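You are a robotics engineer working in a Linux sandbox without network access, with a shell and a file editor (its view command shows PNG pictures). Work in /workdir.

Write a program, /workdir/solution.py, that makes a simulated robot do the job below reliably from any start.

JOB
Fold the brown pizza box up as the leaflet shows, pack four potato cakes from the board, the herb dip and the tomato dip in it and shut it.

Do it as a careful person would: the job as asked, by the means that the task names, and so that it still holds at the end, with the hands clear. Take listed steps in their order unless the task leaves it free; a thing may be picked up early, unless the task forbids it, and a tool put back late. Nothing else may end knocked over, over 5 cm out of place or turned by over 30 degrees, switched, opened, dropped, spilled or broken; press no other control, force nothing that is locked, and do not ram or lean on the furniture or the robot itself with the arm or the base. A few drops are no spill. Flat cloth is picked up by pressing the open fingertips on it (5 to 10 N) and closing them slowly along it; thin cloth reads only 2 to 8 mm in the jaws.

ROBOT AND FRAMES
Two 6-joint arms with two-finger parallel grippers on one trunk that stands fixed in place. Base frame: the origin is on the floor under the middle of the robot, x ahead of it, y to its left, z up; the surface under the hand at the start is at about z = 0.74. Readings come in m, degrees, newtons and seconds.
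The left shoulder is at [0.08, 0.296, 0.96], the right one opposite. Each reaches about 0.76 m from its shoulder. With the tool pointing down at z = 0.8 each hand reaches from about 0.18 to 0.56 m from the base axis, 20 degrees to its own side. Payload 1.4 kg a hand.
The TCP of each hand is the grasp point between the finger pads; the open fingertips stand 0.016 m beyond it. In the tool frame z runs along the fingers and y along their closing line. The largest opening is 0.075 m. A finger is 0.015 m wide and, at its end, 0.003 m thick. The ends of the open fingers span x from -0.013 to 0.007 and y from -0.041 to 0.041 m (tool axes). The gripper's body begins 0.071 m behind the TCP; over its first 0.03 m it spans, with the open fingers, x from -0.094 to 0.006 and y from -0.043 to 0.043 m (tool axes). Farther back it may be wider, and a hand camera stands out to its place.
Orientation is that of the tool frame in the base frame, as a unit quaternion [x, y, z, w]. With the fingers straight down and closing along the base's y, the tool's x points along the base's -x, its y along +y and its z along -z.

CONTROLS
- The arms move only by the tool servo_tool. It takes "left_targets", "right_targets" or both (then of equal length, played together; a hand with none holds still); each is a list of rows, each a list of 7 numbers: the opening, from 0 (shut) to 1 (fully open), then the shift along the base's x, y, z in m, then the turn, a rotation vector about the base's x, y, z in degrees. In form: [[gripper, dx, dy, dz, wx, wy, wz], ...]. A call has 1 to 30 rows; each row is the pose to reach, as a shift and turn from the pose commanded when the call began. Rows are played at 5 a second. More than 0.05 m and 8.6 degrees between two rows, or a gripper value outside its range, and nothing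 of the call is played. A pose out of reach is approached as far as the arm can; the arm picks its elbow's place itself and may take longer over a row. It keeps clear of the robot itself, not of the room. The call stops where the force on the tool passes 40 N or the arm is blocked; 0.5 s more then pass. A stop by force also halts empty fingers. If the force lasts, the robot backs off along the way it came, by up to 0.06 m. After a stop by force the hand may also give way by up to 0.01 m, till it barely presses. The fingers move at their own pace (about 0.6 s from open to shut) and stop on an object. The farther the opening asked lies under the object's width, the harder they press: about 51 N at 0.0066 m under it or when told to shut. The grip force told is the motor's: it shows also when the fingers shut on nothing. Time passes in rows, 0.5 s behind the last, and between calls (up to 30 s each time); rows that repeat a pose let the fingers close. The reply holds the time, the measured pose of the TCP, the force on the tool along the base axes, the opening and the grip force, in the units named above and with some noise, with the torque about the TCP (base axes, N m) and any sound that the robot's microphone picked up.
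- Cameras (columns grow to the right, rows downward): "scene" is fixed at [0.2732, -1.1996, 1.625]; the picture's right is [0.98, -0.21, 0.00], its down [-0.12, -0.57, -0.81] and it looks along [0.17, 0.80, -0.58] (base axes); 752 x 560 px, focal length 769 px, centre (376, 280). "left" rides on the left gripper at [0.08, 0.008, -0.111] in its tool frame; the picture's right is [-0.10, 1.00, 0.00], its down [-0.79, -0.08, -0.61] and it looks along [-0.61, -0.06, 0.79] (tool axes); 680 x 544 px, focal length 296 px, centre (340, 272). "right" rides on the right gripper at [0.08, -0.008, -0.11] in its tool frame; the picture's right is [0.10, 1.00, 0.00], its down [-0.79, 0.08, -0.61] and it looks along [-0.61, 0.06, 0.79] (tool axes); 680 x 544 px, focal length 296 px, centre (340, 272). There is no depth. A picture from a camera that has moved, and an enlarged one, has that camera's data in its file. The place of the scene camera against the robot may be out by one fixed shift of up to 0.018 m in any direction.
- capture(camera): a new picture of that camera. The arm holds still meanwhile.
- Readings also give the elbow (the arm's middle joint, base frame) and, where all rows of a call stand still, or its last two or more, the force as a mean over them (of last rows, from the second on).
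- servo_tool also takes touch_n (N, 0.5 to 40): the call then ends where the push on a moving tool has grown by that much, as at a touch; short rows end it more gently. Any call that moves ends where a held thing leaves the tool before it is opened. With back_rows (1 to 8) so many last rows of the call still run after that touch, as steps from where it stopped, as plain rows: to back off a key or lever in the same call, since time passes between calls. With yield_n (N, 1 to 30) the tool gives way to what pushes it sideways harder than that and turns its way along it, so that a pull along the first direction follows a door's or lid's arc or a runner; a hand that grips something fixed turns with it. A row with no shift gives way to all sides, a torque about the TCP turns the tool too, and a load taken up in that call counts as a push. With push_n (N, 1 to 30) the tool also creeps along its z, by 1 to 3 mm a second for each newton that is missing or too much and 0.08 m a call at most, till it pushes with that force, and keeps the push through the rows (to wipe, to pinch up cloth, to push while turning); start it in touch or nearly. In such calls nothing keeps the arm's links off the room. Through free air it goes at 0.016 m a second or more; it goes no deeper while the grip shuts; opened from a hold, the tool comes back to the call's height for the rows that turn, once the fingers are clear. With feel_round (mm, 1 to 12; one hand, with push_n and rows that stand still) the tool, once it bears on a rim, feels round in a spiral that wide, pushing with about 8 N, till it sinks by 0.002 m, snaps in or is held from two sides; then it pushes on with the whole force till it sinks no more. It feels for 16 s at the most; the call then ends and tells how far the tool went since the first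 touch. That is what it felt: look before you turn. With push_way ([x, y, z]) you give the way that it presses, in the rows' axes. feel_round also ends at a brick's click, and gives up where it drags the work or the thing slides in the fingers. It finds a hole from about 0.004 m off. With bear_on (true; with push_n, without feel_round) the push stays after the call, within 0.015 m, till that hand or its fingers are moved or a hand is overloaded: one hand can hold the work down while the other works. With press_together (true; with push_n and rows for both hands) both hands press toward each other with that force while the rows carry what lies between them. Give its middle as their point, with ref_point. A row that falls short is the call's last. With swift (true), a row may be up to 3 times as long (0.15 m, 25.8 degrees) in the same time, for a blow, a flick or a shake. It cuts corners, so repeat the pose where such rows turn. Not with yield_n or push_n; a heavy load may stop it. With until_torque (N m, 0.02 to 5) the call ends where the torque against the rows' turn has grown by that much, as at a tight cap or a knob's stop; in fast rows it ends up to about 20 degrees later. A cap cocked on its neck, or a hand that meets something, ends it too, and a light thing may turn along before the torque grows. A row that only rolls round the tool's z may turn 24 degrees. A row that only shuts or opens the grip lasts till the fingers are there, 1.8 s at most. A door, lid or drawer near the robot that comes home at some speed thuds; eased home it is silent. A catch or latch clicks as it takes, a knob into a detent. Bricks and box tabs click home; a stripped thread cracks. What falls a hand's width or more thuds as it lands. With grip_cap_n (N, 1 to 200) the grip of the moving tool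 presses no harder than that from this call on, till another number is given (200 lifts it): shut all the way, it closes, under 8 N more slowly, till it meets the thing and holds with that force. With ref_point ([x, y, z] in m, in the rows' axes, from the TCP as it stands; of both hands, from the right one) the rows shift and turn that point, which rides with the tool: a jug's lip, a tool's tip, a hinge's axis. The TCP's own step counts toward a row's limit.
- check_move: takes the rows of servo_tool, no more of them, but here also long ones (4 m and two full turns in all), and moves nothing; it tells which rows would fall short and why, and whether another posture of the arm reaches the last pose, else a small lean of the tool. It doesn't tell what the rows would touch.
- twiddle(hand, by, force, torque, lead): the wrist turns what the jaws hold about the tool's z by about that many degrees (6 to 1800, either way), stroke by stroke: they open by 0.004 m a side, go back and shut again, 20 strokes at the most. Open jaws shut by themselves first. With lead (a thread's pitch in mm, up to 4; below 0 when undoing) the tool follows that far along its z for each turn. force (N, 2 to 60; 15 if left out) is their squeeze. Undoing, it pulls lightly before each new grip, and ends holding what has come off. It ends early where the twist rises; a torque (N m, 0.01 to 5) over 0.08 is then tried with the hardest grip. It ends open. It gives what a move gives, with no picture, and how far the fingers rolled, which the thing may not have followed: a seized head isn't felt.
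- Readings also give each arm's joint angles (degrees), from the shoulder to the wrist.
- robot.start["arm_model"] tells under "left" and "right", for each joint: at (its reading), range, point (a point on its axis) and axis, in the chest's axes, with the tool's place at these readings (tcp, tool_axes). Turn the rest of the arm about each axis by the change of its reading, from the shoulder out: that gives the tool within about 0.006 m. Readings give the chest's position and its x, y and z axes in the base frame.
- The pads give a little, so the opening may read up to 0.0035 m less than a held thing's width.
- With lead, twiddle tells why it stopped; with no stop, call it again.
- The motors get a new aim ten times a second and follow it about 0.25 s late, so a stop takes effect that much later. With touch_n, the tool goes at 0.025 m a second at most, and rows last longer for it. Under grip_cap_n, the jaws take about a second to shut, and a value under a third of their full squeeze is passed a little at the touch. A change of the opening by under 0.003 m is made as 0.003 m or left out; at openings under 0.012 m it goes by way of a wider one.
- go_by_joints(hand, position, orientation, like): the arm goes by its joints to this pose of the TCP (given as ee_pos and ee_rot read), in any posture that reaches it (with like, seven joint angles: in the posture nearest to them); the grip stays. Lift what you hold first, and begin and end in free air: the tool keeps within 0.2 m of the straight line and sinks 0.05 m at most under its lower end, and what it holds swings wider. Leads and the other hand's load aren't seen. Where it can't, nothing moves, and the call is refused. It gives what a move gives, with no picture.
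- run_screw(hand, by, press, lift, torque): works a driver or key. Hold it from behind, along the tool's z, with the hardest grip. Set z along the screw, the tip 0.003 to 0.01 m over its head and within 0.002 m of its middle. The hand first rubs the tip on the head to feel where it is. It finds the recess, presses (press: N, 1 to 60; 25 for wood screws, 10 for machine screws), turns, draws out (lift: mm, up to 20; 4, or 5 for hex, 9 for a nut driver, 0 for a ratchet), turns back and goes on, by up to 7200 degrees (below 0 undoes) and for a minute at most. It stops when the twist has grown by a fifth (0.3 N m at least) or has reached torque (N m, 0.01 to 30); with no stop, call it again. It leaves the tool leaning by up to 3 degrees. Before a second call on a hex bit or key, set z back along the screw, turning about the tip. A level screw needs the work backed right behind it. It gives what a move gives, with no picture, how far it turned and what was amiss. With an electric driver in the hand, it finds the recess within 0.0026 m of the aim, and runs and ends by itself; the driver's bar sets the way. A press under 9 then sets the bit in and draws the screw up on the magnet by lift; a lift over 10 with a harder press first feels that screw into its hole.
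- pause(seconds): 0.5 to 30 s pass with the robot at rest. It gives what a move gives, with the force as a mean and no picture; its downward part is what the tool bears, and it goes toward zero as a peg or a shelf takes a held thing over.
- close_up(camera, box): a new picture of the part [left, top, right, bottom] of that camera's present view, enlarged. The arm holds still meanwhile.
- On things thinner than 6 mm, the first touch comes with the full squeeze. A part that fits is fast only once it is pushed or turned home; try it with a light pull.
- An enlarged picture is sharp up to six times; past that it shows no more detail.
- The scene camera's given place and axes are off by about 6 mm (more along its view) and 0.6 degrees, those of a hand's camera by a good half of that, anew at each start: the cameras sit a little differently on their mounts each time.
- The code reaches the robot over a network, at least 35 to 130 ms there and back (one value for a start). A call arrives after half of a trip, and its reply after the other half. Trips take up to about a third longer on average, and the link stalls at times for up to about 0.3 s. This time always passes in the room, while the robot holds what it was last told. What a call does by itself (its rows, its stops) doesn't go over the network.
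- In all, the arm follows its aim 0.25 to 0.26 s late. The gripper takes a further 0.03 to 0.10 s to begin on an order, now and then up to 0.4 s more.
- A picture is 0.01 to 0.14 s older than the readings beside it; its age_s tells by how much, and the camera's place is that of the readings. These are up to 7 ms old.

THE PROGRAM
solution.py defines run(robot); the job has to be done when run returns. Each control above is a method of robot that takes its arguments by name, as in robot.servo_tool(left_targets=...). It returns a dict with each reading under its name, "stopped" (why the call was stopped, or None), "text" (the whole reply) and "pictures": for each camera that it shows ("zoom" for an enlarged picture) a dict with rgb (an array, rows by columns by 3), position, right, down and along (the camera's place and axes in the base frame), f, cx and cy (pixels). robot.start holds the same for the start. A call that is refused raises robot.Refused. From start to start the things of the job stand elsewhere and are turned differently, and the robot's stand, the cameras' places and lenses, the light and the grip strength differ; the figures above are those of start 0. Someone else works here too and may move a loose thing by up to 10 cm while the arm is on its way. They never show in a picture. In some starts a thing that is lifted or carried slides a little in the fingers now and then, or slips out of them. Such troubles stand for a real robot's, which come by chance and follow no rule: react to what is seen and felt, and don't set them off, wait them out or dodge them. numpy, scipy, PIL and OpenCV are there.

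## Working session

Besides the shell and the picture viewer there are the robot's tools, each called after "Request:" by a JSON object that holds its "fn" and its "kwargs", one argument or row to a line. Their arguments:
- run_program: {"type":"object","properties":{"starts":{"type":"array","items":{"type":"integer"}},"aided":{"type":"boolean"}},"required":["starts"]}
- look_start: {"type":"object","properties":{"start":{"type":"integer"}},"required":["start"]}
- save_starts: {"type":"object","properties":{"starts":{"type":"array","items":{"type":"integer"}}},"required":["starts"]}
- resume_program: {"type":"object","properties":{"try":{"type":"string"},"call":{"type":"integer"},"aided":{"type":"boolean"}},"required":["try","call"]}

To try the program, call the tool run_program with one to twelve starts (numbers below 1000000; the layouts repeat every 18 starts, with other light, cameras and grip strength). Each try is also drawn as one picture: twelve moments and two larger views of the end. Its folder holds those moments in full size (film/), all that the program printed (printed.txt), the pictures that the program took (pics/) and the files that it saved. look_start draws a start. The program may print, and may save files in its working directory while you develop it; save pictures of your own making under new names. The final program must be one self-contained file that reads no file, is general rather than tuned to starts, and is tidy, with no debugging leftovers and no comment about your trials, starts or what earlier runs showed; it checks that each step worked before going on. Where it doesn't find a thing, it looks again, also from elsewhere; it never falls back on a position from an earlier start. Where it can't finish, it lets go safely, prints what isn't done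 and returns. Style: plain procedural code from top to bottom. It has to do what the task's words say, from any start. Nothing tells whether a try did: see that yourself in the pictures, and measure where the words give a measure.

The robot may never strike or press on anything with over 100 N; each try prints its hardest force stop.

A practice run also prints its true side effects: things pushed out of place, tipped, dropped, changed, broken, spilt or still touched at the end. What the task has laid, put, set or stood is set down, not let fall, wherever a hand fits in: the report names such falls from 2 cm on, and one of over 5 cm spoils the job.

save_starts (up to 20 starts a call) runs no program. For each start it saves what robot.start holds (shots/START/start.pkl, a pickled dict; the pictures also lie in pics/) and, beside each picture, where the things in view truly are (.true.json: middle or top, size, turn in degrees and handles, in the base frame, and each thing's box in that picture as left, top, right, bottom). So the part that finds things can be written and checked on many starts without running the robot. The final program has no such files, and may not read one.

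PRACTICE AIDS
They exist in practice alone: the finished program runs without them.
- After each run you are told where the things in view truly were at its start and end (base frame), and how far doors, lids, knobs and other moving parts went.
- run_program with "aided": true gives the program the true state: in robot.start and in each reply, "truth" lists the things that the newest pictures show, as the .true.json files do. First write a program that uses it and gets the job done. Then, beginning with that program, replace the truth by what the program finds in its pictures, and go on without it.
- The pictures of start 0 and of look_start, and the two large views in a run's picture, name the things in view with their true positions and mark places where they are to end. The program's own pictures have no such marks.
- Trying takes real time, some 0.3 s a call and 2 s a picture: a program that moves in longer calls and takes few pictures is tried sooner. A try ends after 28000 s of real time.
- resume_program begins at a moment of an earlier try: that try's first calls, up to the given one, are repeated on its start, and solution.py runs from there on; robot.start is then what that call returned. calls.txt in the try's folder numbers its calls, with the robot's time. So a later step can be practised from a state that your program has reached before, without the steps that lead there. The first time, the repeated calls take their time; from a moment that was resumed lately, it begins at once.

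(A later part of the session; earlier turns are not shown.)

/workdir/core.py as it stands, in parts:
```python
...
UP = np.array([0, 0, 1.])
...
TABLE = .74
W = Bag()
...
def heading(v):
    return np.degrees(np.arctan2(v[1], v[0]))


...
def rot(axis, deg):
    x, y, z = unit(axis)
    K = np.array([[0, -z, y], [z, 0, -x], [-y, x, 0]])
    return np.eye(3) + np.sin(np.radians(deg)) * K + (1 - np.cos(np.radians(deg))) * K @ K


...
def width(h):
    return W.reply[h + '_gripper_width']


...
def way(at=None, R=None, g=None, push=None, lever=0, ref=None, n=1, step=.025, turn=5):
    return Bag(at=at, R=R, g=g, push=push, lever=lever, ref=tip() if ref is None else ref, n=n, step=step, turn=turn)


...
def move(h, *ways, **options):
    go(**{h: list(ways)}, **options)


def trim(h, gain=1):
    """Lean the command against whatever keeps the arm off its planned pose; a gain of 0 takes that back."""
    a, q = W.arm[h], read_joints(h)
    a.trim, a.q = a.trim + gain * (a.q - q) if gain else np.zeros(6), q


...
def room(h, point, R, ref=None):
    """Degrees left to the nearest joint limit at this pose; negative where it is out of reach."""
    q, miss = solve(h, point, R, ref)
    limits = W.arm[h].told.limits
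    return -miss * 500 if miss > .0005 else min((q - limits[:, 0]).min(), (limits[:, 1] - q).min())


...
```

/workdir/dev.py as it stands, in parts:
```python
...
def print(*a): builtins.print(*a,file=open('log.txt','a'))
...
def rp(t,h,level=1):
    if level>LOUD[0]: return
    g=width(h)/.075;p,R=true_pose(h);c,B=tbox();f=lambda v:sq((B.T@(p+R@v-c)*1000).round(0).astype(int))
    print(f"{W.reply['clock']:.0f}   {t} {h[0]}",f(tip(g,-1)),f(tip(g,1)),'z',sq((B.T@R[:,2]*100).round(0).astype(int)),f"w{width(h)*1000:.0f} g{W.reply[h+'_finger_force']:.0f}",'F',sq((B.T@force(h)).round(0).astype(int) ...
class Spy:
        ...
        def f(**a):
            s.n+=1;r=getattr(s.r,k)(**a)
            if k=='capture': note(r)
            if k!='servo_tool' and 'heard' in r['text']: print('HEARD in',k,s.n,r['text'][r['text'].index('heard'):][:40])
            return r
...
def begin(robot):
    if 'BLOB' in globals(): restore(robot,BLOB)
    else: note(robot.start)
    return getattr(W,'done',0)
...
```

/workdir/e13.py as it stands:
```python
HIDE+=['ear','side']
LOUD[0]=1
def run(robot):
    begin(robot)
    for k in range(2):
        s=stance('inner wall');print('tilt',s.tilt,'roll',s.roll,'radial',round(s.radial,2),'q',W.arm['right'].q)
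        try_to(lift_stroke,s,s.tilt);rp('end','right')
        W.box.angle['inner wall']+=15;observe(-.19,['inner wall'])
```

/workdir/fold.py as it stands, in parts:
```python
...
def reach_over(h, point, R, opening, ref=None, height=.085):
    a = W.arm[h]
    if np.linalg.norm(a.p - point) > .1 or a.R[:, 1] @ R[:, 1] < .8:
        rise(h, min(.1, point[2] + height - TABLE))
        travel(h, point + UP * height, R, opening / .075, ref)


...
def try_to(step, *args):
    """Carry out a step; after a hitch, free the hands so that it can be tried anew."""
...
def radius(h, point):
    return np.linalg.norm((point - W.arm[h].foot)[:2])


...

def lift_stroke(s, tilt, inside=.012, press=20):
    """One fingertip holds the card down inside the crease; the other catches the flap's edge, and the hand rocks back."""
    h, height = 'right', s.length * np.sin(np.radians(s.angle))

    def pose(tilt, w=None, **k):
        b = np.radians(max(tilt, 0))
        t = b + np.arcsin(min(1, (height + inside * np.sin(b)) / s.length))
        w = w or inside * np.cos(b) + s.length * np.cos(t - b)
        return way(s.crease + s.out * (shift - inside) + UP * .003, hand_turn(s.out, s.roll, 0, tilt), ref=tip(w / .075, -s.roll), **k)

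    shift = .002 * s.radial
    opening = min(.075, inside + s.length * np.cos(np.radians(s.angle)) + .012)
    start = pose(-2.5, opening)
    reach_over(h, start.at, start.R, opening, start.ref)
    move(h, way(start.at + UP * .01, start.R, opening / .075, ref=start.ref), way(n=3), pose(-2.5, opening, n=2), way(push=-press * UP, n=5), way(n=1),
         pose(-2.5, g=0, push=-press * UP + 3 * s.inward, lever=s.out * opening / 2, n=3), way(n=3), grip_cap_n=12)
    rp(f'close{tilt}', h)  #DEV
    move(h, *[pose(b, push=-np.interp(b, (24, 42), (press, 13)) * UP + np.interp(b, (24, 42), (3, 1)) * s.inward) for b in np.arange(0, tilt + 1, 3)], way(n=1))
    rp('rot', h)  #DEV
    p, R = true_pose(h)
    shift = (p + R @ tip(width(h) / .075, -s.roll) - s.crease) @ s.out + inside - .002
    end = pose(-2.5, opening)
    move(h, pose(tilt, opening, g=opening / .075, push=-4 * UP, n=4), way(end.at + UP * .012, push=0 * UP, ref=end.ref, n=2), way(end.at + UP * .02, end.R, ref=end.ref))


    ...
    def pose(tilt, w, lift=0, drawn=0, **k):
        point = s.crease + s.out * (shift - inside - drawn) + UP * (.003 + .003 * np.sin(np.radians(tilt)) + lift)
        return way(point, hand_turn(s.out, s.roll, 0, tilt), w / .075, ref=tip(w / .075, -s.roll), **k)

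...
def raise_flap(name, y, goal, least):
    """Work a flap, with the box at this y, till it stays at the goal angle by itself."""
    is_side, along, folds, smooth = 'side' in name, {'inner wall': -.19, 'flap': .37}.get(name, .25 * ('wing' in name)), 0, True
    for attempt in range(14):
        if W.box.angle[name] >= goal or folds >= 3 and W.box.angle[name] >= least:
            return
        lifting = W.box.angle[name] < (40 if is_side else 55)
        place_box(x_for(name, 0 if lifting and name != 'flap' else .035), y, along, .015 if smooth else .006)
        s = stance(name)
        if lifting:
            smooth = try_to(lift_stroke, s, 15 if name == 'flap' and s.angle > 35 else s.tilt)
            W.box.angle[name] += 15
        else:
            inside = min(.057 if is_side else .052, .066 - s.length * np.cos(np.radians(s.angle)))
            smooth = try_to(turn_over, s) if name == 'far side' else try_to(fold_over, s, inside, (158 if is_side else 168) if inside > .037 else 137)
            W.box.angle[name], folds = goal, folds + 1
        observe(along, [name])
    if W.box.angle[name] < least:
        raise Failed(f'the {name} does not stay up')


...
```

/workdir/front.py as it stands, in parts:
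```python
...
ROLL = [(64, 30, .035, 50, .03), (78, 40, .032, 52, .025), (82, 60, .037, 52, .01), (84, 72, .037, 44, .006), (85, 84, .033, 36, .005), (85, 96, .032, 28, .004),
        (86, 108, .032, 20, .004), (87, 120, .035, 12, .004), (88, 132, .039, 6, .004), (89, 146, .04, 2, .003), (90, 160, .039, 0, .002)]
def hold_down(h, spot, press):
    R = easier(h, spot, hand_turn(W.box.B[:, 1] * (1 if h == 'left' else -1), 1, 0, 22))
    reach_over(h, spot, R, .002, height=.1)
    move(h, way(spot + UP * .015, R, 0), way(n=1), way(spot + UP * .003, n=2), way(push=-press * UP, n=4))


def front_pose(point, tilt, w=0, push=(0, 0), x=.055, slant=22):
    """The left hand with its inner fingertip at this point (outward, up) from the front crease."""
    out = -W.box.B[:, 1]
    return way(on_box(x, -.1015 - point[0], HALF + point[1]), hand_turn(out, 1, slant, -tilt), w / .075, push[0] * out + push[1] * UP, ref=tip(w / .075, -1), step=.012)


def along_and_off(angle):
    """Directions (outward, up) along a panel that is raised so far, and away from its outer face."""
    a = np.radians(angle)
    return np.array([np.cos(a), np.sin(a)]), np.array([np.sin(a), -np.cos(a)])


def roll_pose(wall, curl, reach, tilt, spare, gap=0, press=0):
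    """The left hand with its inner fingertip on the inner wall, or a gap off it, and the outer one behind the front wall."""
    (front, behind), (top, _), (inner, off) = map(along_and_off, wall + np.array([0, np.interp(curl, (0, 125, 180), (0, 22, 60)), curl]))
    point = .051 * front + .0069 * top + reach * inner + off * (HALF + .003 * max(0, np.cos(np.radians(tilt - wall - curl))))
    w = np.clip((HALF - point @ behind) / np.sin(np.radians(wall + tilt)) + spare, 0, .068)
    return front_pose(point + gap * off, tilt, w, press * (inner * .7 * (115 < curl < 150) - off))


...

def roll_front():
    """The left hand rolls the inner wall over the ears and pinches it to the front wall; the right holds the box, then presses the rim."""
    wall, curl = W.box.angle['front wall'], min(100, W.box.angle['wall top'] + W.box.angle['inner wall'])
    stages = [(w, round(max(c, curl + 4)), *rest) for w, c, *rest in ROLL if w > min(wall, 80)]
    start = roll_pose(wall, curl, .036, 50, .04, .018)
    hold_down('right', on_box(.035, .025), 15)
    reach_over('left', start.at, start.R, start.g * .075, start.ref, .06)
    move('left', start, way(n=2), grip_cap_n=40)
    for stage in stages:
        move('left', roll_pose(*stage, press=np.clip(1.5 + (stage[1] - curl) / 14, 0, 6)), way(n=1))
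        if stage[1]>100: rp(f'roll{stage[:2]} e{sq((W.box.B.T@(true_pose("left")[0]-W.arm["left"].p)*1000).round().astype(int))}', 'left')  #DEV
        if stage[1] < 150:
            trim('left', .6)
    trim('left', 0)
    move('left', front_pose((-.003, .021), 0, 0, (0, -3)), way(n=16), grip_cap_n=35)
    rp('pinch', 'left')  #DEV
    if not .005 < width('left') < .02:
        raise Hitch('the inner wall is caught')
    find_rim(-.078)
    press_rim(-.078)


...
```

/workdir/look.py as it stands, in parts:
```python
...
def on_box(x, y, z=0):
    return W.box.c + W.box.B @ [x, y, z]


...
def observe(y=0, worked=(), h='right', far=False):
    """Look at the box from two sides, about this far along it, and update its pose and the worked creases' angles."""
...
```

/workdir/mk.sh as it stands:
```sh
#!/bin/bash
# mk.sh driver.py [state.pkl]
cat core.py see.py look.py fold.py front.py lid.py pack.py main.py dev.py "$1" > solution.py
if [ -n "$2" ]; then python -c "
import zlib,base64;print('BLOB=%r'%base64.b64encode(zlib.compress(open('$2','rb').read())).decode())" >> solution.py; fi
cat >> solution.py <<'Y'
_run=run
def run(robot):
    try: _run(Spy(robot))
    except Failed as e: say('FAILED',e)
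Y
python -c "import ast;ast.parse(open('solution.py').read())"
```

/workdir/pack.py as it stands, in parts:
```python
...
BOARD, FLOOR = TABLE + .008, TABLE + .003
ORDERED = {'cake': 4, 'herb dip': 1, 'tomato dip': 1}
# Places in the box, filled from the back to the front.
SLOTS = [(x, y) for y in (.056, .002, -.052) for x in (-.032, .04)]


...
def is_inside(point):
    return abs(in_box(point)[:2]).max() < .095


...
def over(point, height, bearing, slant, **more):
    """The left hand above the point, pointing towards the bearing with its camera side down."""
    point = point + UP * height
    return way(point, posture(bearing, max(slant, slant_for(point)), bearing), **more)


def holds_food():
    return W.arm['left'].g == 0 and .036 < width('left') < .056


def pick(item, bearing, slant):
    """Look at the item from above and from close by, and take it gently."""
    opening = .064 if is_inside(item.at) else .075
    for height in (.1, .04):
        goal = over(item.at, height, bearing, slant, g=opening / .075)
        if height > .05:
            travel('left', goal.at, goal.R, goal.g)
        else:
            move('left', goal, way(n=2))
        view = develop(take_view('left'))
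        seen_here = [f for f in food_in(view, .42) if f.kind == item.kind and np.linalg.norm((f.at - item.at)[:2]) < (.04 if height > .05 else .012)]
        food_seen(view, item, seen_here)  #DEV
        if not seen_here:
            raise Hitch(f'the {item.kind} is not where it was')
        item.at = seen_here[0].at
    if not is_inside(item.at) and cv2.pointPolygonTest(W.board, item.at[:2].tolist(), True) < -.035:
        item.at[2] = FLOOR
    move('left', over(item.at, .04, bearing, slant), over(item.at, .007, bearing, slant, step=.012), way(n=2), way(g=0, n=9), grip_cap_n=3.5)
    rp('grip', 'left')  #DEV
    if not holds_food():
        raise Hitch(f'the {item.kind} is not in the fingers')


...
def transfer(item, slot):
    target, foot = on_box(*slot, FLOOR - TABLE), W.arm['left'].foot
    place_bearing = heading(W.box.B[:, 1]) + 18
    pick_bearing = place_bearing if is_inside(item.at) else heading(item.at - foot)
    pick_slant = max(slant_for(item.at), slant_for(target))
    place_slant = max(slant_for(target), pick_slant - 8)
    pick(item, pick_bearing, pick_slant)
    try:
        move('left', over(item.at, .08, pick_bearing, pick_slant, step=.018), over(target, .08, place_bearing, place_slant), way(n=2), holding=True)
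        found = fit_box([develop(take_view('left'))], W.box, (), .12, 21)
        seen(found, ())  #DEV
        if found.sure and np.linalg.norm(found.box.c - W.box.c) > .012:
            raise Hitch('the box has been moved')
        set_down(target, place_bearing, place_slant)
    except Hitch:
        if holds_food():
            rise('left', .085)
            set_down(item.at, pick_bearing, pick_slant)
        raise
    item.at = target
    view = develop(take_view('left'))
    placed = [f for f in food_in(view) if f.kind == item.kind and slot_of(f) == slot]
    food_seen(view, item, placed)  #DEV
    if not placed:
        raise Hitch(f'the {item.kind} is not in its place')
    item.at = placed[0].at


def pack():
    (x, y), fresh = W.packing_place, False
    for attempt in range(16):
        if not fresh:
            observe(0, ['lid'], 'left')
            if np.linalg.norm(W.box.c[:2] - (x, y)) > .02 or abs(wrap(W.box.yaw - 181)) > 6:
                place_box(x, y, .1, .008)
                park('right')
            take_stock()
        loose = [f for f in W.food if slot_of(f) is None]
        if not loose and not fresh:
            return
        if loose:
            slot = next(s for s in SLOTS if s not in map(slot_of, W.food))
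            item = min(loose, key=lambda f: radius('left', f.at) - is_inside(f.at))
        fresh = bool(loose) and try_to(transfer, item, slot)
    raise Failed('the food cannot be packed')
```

```bash
cd /workdir && python - <<'P'
def sub(f,a,b,n=1):
    s=open(f).read();assert s.count(a)==n,(f,a,s.count(a));open(f,'w').write(s.replace(a,b))
sub('fold.py',"def lift_stroke(s, tilt, inside=.012, press=20):","def lift_stroke(s, tilt, dip, inside=.012, press=20):")
sub('fold.py',"pose(-2.5,","pose(-dip,",4)
sub('fold.py',"""0, True
    for attempt in range(14):
        if W.box.angle[name] >= goal or folds >= 3 and W.box.angle[name] >= least:
            return
        lifting = W.box.angle[name] < (40 if is_side else 55)
""","""0, True
    dips = [2.5, 4, 3.2, 5, 1.5]
    for attempt in range(16):
        if W.box.angle[name] >= goal or folds >= 3 and W.box.angle[name] >= least:
            return
        lifting = W.box.angle[name] < (40 if is_side else 55)
""")
sub('fold.py',"else s.tilt)\n","else s.tilt, dips[0])\n")
sub('fold.py',"""        observe(along, [name])
    if W.box""","""        observe(along, [name])
        if W.box.angle[name] < min(s.angle, 15) + 5:
            dips = dips[1:] + dips[:1]
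    if W.box""")
sub('e13.py',"s,s.tilt)","s,s.tilt,4)")
P
./mk.sh e13.py runs/105_start13/st109.pkl
```

```text
(no output)
```

Request:
{"fn": "resume_program", "kwargs": {
  "try": "105_start13",
  "call": 109,
  "aided": true
}}

```text
start 13: the program ran to its end; ended at 204 s after 32 calls; force stops 0; side effects: none; picture: runs/111_start13/film.png
truly, at the start (base frame, m): brown pizza box middle [0.512, -0.174, 0.741], turned 177.0 degrees; potato cake middle [0.431, 0.198, 0.758], turned 97.0 degrees; brown pizza box inside top [0.512, -0.176, 0.743], turned 177.0 degrees; potato cake middle [0.517, 0.208, 0.758], turned -123.0 degrees; potato cake middle [0.531, 0.123, 0.758], turned -53.0 degrees; potato cake middle [0.444, 0.113, 0.758], turned 167.0 degrees; herb dip middle [0.607, 0.221, 0.761], turned -83.0 degrees; tomato dip middle [0.618, 0.136, 0.761], turned -83.0 degrees; brown pizza box right side middle [0.39, -0.167, 0.741], turned to 0.0 degrees (shut 90.0, open 0.0); brown pizza box right front ear middle [0.398, -0.04, 0.741], turned to -0.0 degrees (shut 90.0, open 0.0); brown pizza box right back ear middle [0.383, -0.293, 0.741], turned to 0.0 degrees (shut 90.0, open 0.0); brown pizza box front wall middle [0.52, -0.047, 0.741], turned to -0.0 degrees (shut 90.0, open 0.0); brown pizza box wall top middle [0.521, -0.018, 0.741], turned to -0.0 degrees (shut 90.0, open 0.0); brown pizza box inner wall middle [0.523, 0.01, 0.741], turned to 0.0 degrees (shut 90.0, open 0.0); brown pizza box back wall middle [0.504, -0.301, 0.741], turned to -0.0 degrees (shut 90.0, open 0.0); brown pizza box right lid wing middle [0.385, -0.42, 0.741], turned to 0.0 degrees (shut 90.0, open 0.0)
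truly, at the end (base frame, m): brown pizza box middle [0.435, -0.277, 0.742], turned -173.0 degrees; potato cake middle [0.431, 0.198, 0.758], turned 97.0 degrees; brown pizza box inside top [0.435, -0.279, 0.743], turned -173.0 degrees; potato cake middle [0.517, 0.208, 0.758], turned -123.0 degrees; potato cake middle [0.531, 0.123, 0.758], turned -53.0 degrees; potato cake middle [0.444, 0.113, 0.758], turned 167.0 degrees; herb dip middle [0.607, 0.221, 0.761], turned -83.0 degrees; tomato dip middle [0.618, 0.136, 0.761], turned -83.0 degrees; brown pizza box inner wall middle [0.413, -0.095, 0.748], turned to 14.3 degrees (shut 90.0, open 0.0); brown pizza box wall top middle [0.416, -0.122, 0.742], turned to 0.1 degrees (shut 90.0, open 0.0); brown pizza box front wall middle [0.42, -0.151, 0.742], turned to -0.4 degrees (shut 90.0, open 0.0); brown pizza box right front ear middle [0.299, -0.166, 0.742], turned to -0.0 degrees (shut 90.0, open 0.0); brown pizza box left front ear middle [0.541, -0.136, 0.742], turned to 0.1 degrees (shut 90.0, open 0.0); brown pizza box right side middle [0.314, -0.292, 0.742], turned to 0.1 degrees (shut 90.0, open 0.0); brown pizza box left side middle [0.557, -0.262, 0.742], turned to 0.2 degrees (shut 90.0, open 0.0); brown pizza box back wall middle [0.451, -0.403, 0.742], turned to 0.1 degrees (shut 90.0, open 0.0)
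truly, parts that move: brown pizza box right side turns from 90 (shut) to 0 (open) degrees: 0 at the start, 0 to 0.1 on the way, 0.1 at the end; brown pizza box right front ear turns from 90 (shut) to 0 (open) degrees: -0 at the start, -0 to -0 on the way, -0 at the end; brown pizza box right back ear turns from 90 (shut) to 0 (open) degrees: 0 at the start, 0 to 0 on the way, 0 at the end; brown pizza box front wall turns from 90 (shut) to 0 (open) degrees: -0 at the start, -0.4 to -0 on the way, -0.4 at the end; brown pizza box wall top turns from 90 (shut) to 0 (open) degrees: -0 at the start, -0 to 10.4 on the way, 0.1 at the end; brown pizza box inner wall turns from 90 (shut) to 0 (open) degrees: 0 at the start, -0.8 to 39.4 on the way, 14.3 at the end; brown pizza box back wall turns from 90 (shut) to 0 (open) degrees: -0 at the start, -0 to 0.1 on the way, 0.1 at the end; brown pizza box right lid wing turns from 90 (shut) to 0 (open) degrees: 0 at the start, 0 to 0 on the way, 0 at the end
```

```bash
cd /workdir && cat runs/111*/log.txt | cut -c1-170
```

```text
tilt 48 roll 1 radial 0.38 q [ 32.237  34.177  80.923  61.646  88.469 -59.526]
162   close48 r 0,-150,-1 0,-207,-3 z 0,5,-100 w57 g6 F -3,-4,22 b 2,-7 
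167   rot r -1,-153,2 -1,-163,12 z -1,-70,-71 w15 g0 F 1,2,10 b 1,-1 
171   end r -5,-158,23 -5,-232,19 z 0,4,-100 w74 g0 F 7,3,1 b 2,1 
178 see125 @427,-279,185 d2,0,0.2 166/168 iw=-2 | 
tilt 48 roll 1 radial 0.37 q [ 33.226  32.498  83.581  60.661  88.454 -62.071]
188   close48 r 1,-153,-1 1,-207,-3 z 1,5,-100 w55 g9 F -1,-4,21 b 2,-5 
193   rot r 2,-158,2 2,-189,35 z 0,-73,-69 w45 g10 F 2,-3,15 b 1,8 iw=39 wt=10
197   end r -2,-163,23 -1,-237,20 z 0,4,-100 w74 g0 F 5,2,1 b 1,10 iw=14
204 see141 @428,-289,185 d2,-1,0.4 160/163 iw=16 | iw=14
```

```bash
cd /workdir && python - <<'P'
def sub(f,a,b,n=1):
    s=open(f).read();assert s.count(a)==n,(f,a,s.count(a));open(f,'w').write(s.replace(a,b))
sub('pack.py',"""ORDERED = {'cake': 4, 'herb dip': 1, 'tomato dip': 1}
""","""ORDERED = {'cake': 4, 'herb dip': 1, 'tomato dip': 1}
# The jaws are never asked to shut farther than this, which bounds the squeeze.
GRIP = {'cake': .0395, 'herb dip': .0425, 'tomato dip': .0425}
""")
sub('pack.py',"""def holds_food():
    return W.arm['left'].g == 0 and .036 < width('left') < .056
""","""def holds(item):
    return W.arm['left'].g == GRIP[item.kind] / .075 and GRIP[item.kind] + .0003 < width('left') < .056


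def way_in(item):
    \"\"\"The bearing from which the open fingers get round the item clear of its neighbours, and how clear that is.\"\"\"
    def gap(bearing):
        goal, across = over(item.at, .007, bearing, 0), rot(UP, bearing)[:, 1] * .039
        if room('left', goal.at, goal.R) < 1:
            return -1
        return min(.039, *(np.linalg.norm((f.at - item.at - side * across)[:2]) for f in W.food if f is not item for side in (-1, 1))) - .025

    straight = heading(item.at - W.arm['left'].foot)
    return max(((straight + d, gap(straight + d)) for d in (0, 15, -15, 30, -30, 45, -45, 60, -60)), key=lambda option: option[1])
""")
sub('pack.py',"way(n=2), way(g=0, n=9), grip_cap_n=3.5)\n    rp('grip', 'left')  #DEV\n    if not holds_food():","way(n=2), way(g=GRIP[item.kind] / .075, n=9), grip_cap_n=3.5)\n    print(f\"g{item.kind[0]}{width('left')*1000:.1f}/{W.reply['left_finger_force']}\")  #DEV\n    if not holds(item):")
sub('pack.py',"        if holds_food():","        if holds(item):")
sub('pack.py',"""    target, foot = on_box(*slot, FLOOR - TABLE), W.arm['left'].foot
    place_bearing = heading(W.box.B[:, 1]) + 18
    pick_bearing = place_bearing if is_inside(item.at) else heading(item.at - foot)
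""","""    target, place_bearing = on_box(*slot, FLOOR - TABLE), heading(W.box.B[:, 1]) + 18
    pick_bearing = place_bearing if is_inside(item.at) else way_in(item)[0]
""")
sub('pack.py',"key=lambda f: radius('left', f.at) - is_inside(f.at))","key=lambda f: -1 if is_inside(f.at) else radius('left', f.at) - 30 * way_in(f)[1])")
P
grep "iw=66" runs/105_start3/log.txt; cat > e9.py <<'P'
HIDE+=['ear','side']
LOUD[0]=1
def run(robot):
    begin(robot)
    try_to(roll_front)
P
sed -i "s/if stage\[1\]>100: rp(f'roll/if stage[1]>60: rp(f'roll/" front.py
```

```text
958 see684 @390,-200,181 d2,0,-0.2 252/265 wt=45 iw=66 fw=51 | fw=52 ls=88 rs=84
```

```bash
cd /workdir && ./mk.sh e9.py runs/105_start3/st684.pkl
```

```text
(no output)
```

Request:
{"fn": "resume_program", "kwargs": {
  "try": "105_start3",
  "call": 684,
  "aided": true
}}

```text
start 3: the program ran to its end; ended at 995 s after 42 calls; force stops 0; side effects: none; picture: runs/112_start3/film.png
truly, at the start (base frame, m): brown pizza box middle [0.457, -0.194, 0.741], turned 170.0 degrees; potato cake middle [0.482, 0.121, 0.758], turned -156.0 degrees; brown pizza box inside top [0.457, -0.195, 0.743], turned 170.0 degrees; potato cake middle [0.421, 0.182, 0.758], turned 134.0 degrees; potato cake middle [0.485, 0.241, 0.758], turned -86.0 degrees; potato cake middle [0.546, 0.181, 0.758], turned -16.0 degrees; herb dip middle [0.55, 0.305, 0.761], turned -46.0 degrees; tomato dip middle [0.609, 0.243, 0.761], turned -46.0 degrees; brown pizza box right front ear middle [0.359, -0.047, 0.741], turned to -0.0 degrees (shut 90.0, open 0.0); brown pizza box right side middle [0.337, -0.173, 0.741], turned to 0.0 degrees (shut 90.0, open 0.0); brown pizza box front wall middle [0.479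, -0.068, 0.741], turned to -0.0 degrees (shut 90.0, open 0.0); brown pizza box wall top middle [0.484, -0.04, 0.741], turned to -0.0 degrees (shut 90.0, open 0.0); board middle [0.516, 0.213, 0.744], turned -46.0 degrees; brown pizza box inner wall middle [0.489, -0.012, 0.741], turned to 0.0 degrees (shut 90.0, open 0.0); brown pizza box right back ear middle [0.315, -0.298, 0.741], turned to 0.0 degrees (shut 90.0, open 0.0); brown pizza box back wall middle [0.436, -0.319, 0.741], turned to -0.0 degrees (shut 90.0, open 0.0)
truly, at the end (base frame, m): brown pizza box middle [0.384, -0.204, 0.742], turned -179.0 degrees; potato cake middle [0.482, 0.121, 0.758], turned -156.0 degrees; brown pizza box inside top [0.384, -0.206, 0.743], turned -179.0 degrees; potato cake middle [0.421, 0.182, 0.758], turned 134.0 degrees; potato cake middle [0.485, 0.241, 0.758], turned -86.0 degrees; potato cake middle [0.546, 0.181, 0.758], turned -16.0 degrees; herb dip middle [0.55, 0.305, 0.761], turned -46.0 degrees; tomato dip middle [0.609, 0.243, 0.761], turned -46.0 degrees; brown pizza box inner wall middle [0.382, -0.086, 0.806], turned to 71.0 degrees (shut 90.0, open 0.0); brown pizza box right front ear middle [0.312, -0.107, 0.77], turned to 89.0 degrees (shut 90.0, open 0.0); brown pizza box wall top middle [0.382, -0.07, 0.785], turned to 11.0 degrees (shut 90.0, open 0.0); brown pizza box front wall middle [0.382, -0.087, 0.762], turned to 52.0 degrees (shut 90.0, open 0.0); brown pizza box right back ear middle [0.315, -0.304, 0.77], turned to 89.1 degrees (shut 90.0, open 0.0); brown pizza box back wall middle [0.387, -0.332, 0.742], turned to -0.0 degrees (shut 90.0, open 0.0); brown pizza box right side middle [0.285, -0.206, 0.767], turned to 83.7 degrees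 (shut 90.0, open 0.0); brown pizza box left back ear middle [0.455, -0.303, 0.768], turned to 87.5 degrees (shut 90.0, open 0.0)
truly, parts that move: brown pizza box right front ear turns from 90 (shut) to 0 (open) degrees: -0 at the start, -0 to 108.7 on the way, 89 at the end; brown pizza box right side turns from 90 (shut) to 0 (open) degrees: 0 at the start, 0 to 92.1 on the way, 83.7 at the end; brown pizza box front wall turns from 90 (shut) to 0 (open) degrees: -0 at the start, -0 to 90.5 on the way, 52 at the end; brown pizza box wall top turns from 90 (shut) to 0 (open) degrees: -0 at the start, -3.5 to 69.9 on the way, 11 at the end; brown pizza box inner wall turns from 90 (shut) to 0 (open) degrees: 0 at the start, 0 to 122 on the way, 71 at the end; brown pizza box right back ear turns from 90 (shut) to 0 (open) degrees: 0 at the start, 0 to 89.3 on the way, 89.1 at the end; brown pizza box back wall turns from 90 (shut) to 0 (open) degrees: -0 at the start, -0 to 3.9 on the way, -0 at the end; brown pizza box left front ear turns from 90 (shut) to 0 (open) degrees: 90 at the start, 86.1 to 90.1 on the way, 86.1 at the end
```

```bash
cd /workdir && cat runs/112*/log.txt | cut -c1-170
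```

```text
970   roll(64, 104) e1,-2,-3 l 54,-93,59 54,-137,7 z -37,71,-60 w68 g0 F 2,-4,5 b 2,0 fw=59 iw=72 wt=41
971   roll(78, 104) e0,-2,-2 l 53,-81,56 53,-123,3 z -37,73,-58 w68 g0 F 3,-5,6 b 2,0 fw=69 iw=72 wt=41
972   roll(82, 104) e-1,-1,-1 l 52,-71,55 52,-112,4 z -38,73,-57 w65 g1 F 2,-4,5 b 2,0 fw=69 iw=73 wt=42
973   roll(84, 104) e-1,-1,-2 l 52,-69,52 51,-109,14 z -38,64,-67 w55 g0 F 0,-1,-2 b 2,0 fw=69 iw=77 wt=42
975   roll(85, 104) e-1,-1,-7 l 52,-71,49 52,-112,20 z -38,54,-75 w50 g27 F -1,1,-2 b 2,0 fw=64 iw=97 wt=24
976   roll(85, 104) e-1,-1,-7 l 52,-70,50 52,-113,27 z -37,43,-82 w48 g32 F -1,-1,-6 b 2,0 fw=66 iw=105 wt=15
978   roll(86, 108) e0,0,-1 l 52,-69,53 53,-113,37 z -37,32,-87 w47 g38 F 1,-4,-5 b 2,0 TILT2 fw=68 iw=115 wt=4
979   roll(87, 120) e0,1,7 l 53,-65,53 53,-110,42 z -36,21,-91 w47 g37 F 3,-12,1 b 2,0 TILT4 bw=4 fw=72 iw=122 wt=-4
980   roll(88, 132) e0,1,4 l 53,-64,40 53,-112,34 z -35,11,-93 w48 g47 F 2,-10,2 b 2,0 fw=76 iw=118
982   roll(89, 146) e1,0,4 l 54,-65,31 54,-115,29 z -35,4,-93 w49 g51 F -1,-8,3 b 2,0 fw=77 iw=115 wt=3
983   roll(90, 160) e0,2,8 l 53,-66,30 53,-115,29 z -37,2,-93 w49 g52 F 2,-6,3 b 2,0 fw=78 iw=115 wt=3
987   pinch l 51,-64,30 51,-114,29 z -38,2,-92 w50 g33 F -1,4,9 b 2,0 fw=79 iw=113 wt=4
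HITCH roll_front the inner wall is caught
```

```bash
cd /workdir && python - <<'P'
s=open('front.py').read()
old=s[s.index("def roll_front():"):s.index("        if stage[1]>60: rp")]
new='''def stand_front(wall):
    """Push the front wall upright with the outer finger, so that an inner wall that is curled already passes over the ears."""
    def pose(angle, gap=0, back=0, press=0):
        tilt = np.interp(angle, (55, 85), (50, 40))
        (along, off), (across, behind) = along_and_off(angle), along_and_off(180 - tilt)
        return front_pose(.036 * along + (.002 + gap) * off + .075 * across + back * behind, tilt, .075, -press * off)

    start = pose(wall, .008, .05)
    reach_over('left', start.at, start.R, .075, start.ref, .04)
    move('left', start, way(n=2), pose(wall, .006), grip_cap_n=40)
    for angle in (65, 76, 85):
        move('left', pose(angle, press=3), way(n=1))
        rp(f'stand{angle}', 'left')  #DEV
        trim('left', .6)


def roll_front():
    """The left hand rolls the inner wall over the ears and pinches it to the front wall; the right holds the box, then presses the rim."""
    wall, curl = W.box.angle['front wall'], min(88, W.box.angle['wall top'] + W.box.angle['inner wall'])
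    stages = [(w, max(c, curl + 4), *rest) for w, c, *rest in ROLL if (c > 90 if curl > 65 else w > min(wall, 80))]
    hold_down('right', on_box(.035, .025), 15)
    if curl > 65:
        stand_front(wall)
    else:
        start = roll_pose(wall, curl, .036, 50, .04, .018)
        reach_over('left', start.at, start.R, start.g * .075, start.ref, .06)
        move('left', start, way(n=2), grip_cap_n=40)
    for stage in stages:
        move('left', roll_pose(*stage, press=np.clip(1.5 + (stage[1] - curl) / 14, 0, 6)), way(n=1))
'''
open('front.py','w').write(s.replace(old,new))
P
./mk.sh e9.py runs/105_start3/st684.pkl
```

```text
(no output)
```

Request:
{"fn": "resume_program", "kwargs": {
  "try": "105_start3",
  "call": 684,
  "aided": true
}}

```text
start 3: the program ran to its end; ended at 1006 s after 52 calls; force stops 0; side effects: none; picture: runs/113_start3/film.png
truly, at the start (base frame, m): brown pizza box middle [0.457, -0.194, 0.741], turned 170.0 degrees; potato cake middle [0.482, 0.121, 0.758], turned -156.0 degrees; brown pizza box inside top [0.457, -0.195, 0.743], turned 170.0 degrees; potato cake middle [0.421, 0.182, 0.758], turned 134.0 degrees; potato cake middle [0.485, 0.241, 0.758], turned -86.0 degrees; potato cake middle [0.546, 0.181, 0.758], turned -16.0 degrees; herb dip middle [0.55, 0.305, 0.761], turned -46.0 degrees; tomato dip middle [0.609, 0.243, 0.761], turned -46.0 degrees; brown pizza box right front ear middle [0.359, -0.047, 0.741], turned to -0.0 degrees (shut 90.0, open 0.0); brown pizza box right side middle [0.337, -0.173, 0.741], turned to 0.0 degrees (shut 90.0, open 0.0); brown pizza box front wall middle [0.479, -0.068, 0.741], turned to -0.0 degrees (shut 90.0, open 0.0); brown pizza box wall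 top middle [0.484, -0.04, 0.741], turned to -0.0 degrees (shut 90.0, open 0.0); board middle [0.516, 0.213, 0.744], turned -46.0 degrees; brown pizza box inner wall middle [0.489, -0.012, 0.741], turned to 0.0 degrees (shut 90.0, open 0.0); brown pizza box right back ear middle [0.315, -0.298, 0.741], turned to 0.0 degrees (shut 90.0, open 0.0); brown pizza box back wall middle [0.436, -0.319, 0.741], turned to -0.0 degrees (shut 90.0, open 0.0)
truly, at the end (base frame, m): brown pizza box middle [0.384, -0.196, 0.741], turned -180.0 degrees; potato cake middle [0.482, 0.121, 0.758], turned -156.0 degrees; brown pizza box inside top [0.384, -0.198, 0.743], turned -180.0 degrees; potato cake middle [0.421, 0.182, 0.758], turned 134.0 degrees; potato cake middle [0.485, 0.241, 0.758], turned -86.0 degrees; potato cake middle [0.546, 0.181, 0.758], turned -16.0 degrees; tomato dip middle [0.609, 0.243, 0.761], turned -46.0 degrees; brown pizza box inner wall middle [0.383, -0.088, 0.796], turned to 70.7 degrees (shut 90.0, open 0.0); brown pizza box right front ear middle [0.313, -0.097, 0.77], turned to 88.1 degrees (shut 90.0, open 0.0); brown pizza box wall top middle [0.383, -0.064, 0.785], turned to 39.8 degrees (shut 90.0, open 0.0); brown pizza box left side middle [0.481, -0.196, 0.767], turned to 88.4 degrees (shut 90.0, open 0.0); brown pizza box front wall middle [0.383, -0.079, 0.762], turned to 52.2 degrees (shut 90.0, open 0.0); brown pizza box left back ear middle [0.453, -0.296, 0.768], turned to 87.3 degrees (shut 90.0, open 0.0); brown pizza box right side middle [0.284, -0.197, 0.767], turned to 83.6 degrees (shut 90.0, open 0.0); brown pizza box left front ear middle [0.451, -0.096, 0.768], turned to 86.2 degrees (shut 90.0, open 0.0); brown pizza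 box back wall middle [0.384, -0.324, 0.741], turned to 0.0 degrees (shut 90.0, open 0.0)
truly, parts that move: brown pizza box right front ear turns from 90 (shut) to 0 (open) degrees: -0 at the start, -0 to 90 on the way, 88.1 at the end; brown pizza box right side turns from 90 (shut) to 0 (open) degrees: 0 at the start, 0 to 89.4 on the way, 83.6 at the end; brown pizza box front wall turns from 90 (shut) to 0 (open) degrees: -0 at the start, -0 to 90.5 on the way, 52.2 at the end; brown pizza box wall top turns from 90 (shut) to 0 (open) degrees: -0 at the start, -0 to 60.7 on the way, 39.8 at the end; brown pizza box inner wall turns from 90 (shut) to 0 (open) degrees: 0 at the start, 0 to 119.8 on the way, 70.7 at the end; brown pizza box right back ear turns from 90 (shut) to 0 (open) degrees: 0 at the start, 0 to 89.2 on the way, 89.1 at the end; brown pizza box back wall turns from 90 (shut) to 0 (open) degrees: -0 at the start, -0 to 0.2 on the way, 0 at the end; brown pizza box left front ear turns from 90 (shut) to 0 (open) degrees: 86.1 at the start, 86.1 to 90 on the way, 86.2 at the end
```

```bash
cd /workdir && cat runs/113*/log.txt | cut -c1-150
```

```text
971   stand65 l 50,-63,93 49,-113,37 z -38,69,-61 w75 g0 F 0,-3,-5 b 2,0 fw=76 iw=70 wt=39
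972   stand76 l 50,-55,90 49,-109,38 z -38,64,-67 w75 g0 F 0,-2,-5 b 2,0 fw=81 iw=70 wt=39
973   stand85 l 50,-51,86 50,-108,39 z -38,59,-71 w75 g0 F 1,-5,-2 b 2,0 fw=82 iw=70 wt=39
974   roll(85, 96) e0,-5,-4 l 52,-77,56 53,-115,36 z -37,42,-83 w43 g2 F 2,-4,2 b 2,0 fw=74 iw=73 wt=39
975   roll(86, 108) e0,-5,-2 l 53,-77,50 53,-114,37 z -37,30,-88 w40 g0 F 2,-5,3 b 2,0 fw=76 iw=78 wt=41
976   roll(87, 120) e1,0,-3 l 54,-70,41 54,-109,33 z -37,19,-91 w40 g0 F 1,-5,2 b 2,0 fw=80 iw=84 wt=44
978   roll(88, 132) e2,-1,-5 l 56,-71,29 55,-108,26 z -36,10,-93 w38 g1 F 1,-5,2 b 2,0 fw=85 iw=96 wt=44
979   roll(89, 146) e5,-14,-11 l 58,-89,14 58,-121,15 z -35,-1,-94 w32 g0 F 2,-5,2 b 2,0 fw=90 iw=112 wt=58
980   roll(90, 160) e4,-15,-3 l 57,-98,17 57,-121,18 z -36,-5,-93 w23 g2 F 3,-4,0 b 2,0 fw=90 iw=120 wt=60
984   pinch l 57,-95,18 57,-103,18 z -37,-1,-93 w8 g35 F -3,6,0 b 2,-2 fw=90 iw=120 wt=60
990 see717 @389,-196,181 d0,2,-0.2 81/161 | fw=90 iw=120 wt=60
991   eased l 58,-95,18 58,-103,18 z -37,-1,-93 w8 g36 F -2,4,0 b 0,2 fw=90 iw=120 wt=60
994   p15 r -76,-96,57 -76,-96,57 z 1,-25,-97 w0 g41 F -3,0,21 b 1,2 fw=90 iw=120 wt=60
996   press20 r -75,-95,55 -75,-95,55 z 1,-25,-97 w0 g41 F 1,1,24 b 1,2 fw=90 iw=120 wt=60
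996   press20 l 58,-95,18 57,-103,18 z -36,0,-93 w8 g35 F -3,5,6 b 1,2 fw=90 iw=120 wt=60
998   press25 r -73,-94,52 -73,-94,52 z 2,-24,-97 w0 g40 F 0,0,27 b 1,2 fw=90 iw=119 wt=60
998   press25 l 59,-95,16 59,-103,16 z -36,0,-93 w8 g36 F -2,5,11 b 1,2 fw=90 iw=119 wt=60
HITCH roll_front left hand would fall short: row 2, 3, 4, 5, 6 (row 2: the arm would meet the robot's body; short by 0.01 m and 2.0 degrees; no clear 
```

```bash
cd /workdir && ls && wc -l core.py see.py look.py fold.py front.py lid.py pack.py main.py dev.py && cat mk.sh
```

```text
L.pkl
LAY.pkl
core.py
dev.py
e0.py
e1.py
e10.py
e11.py
e12.py
e13.py
e2.py
e3.py
e4.py
e5.py
e6.py
e7.py
e8.py
e9.py
fold.py
front.py
last.sh
lg.sh
lg2.sh
lid.py
look.py
main.py
mk.sh
mke12.sh
offc.py
old
pack.py
pics
pr.sh
runs
see.py
sheet.py
shots
solution.py
start0
t10.py
t11.py
t12.py
t13.py
t14.py
t15.py
t16.py
t17.py
t18.py
t19.py
t20.py
t21.py
t4.py
t5.py
t5b.py
t9.py
tools.py
v
  292 core.py
  357 see.py
   96 look.py
  277 fold.py
  165 front.py
  107 lid.py
  156 pack.py
   71 main.py
   90 dev.py
 1611 total
#!/bin/bash
# mk.sh driver.py [state.pkl]
cat core.py see.py look.py fold.py front.py lid.py pack.py main.py dev.py "$1" > solution.py
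if [ -n "$2" ]; then python -c "
import zlib,base64;print('BLOB=%r'%base64.b64encode(zlib.compress(open('$2','rb').read())).decode())" >> solution.py; fi
cat >> solution.py <<'Y'
_run=run
def run(robot):
    try: _run(Spy(robot))
    except Failed as e: say('FAILED',e)
Y
python -c "import ast;ast.parse(open('solution.py').read())"
```

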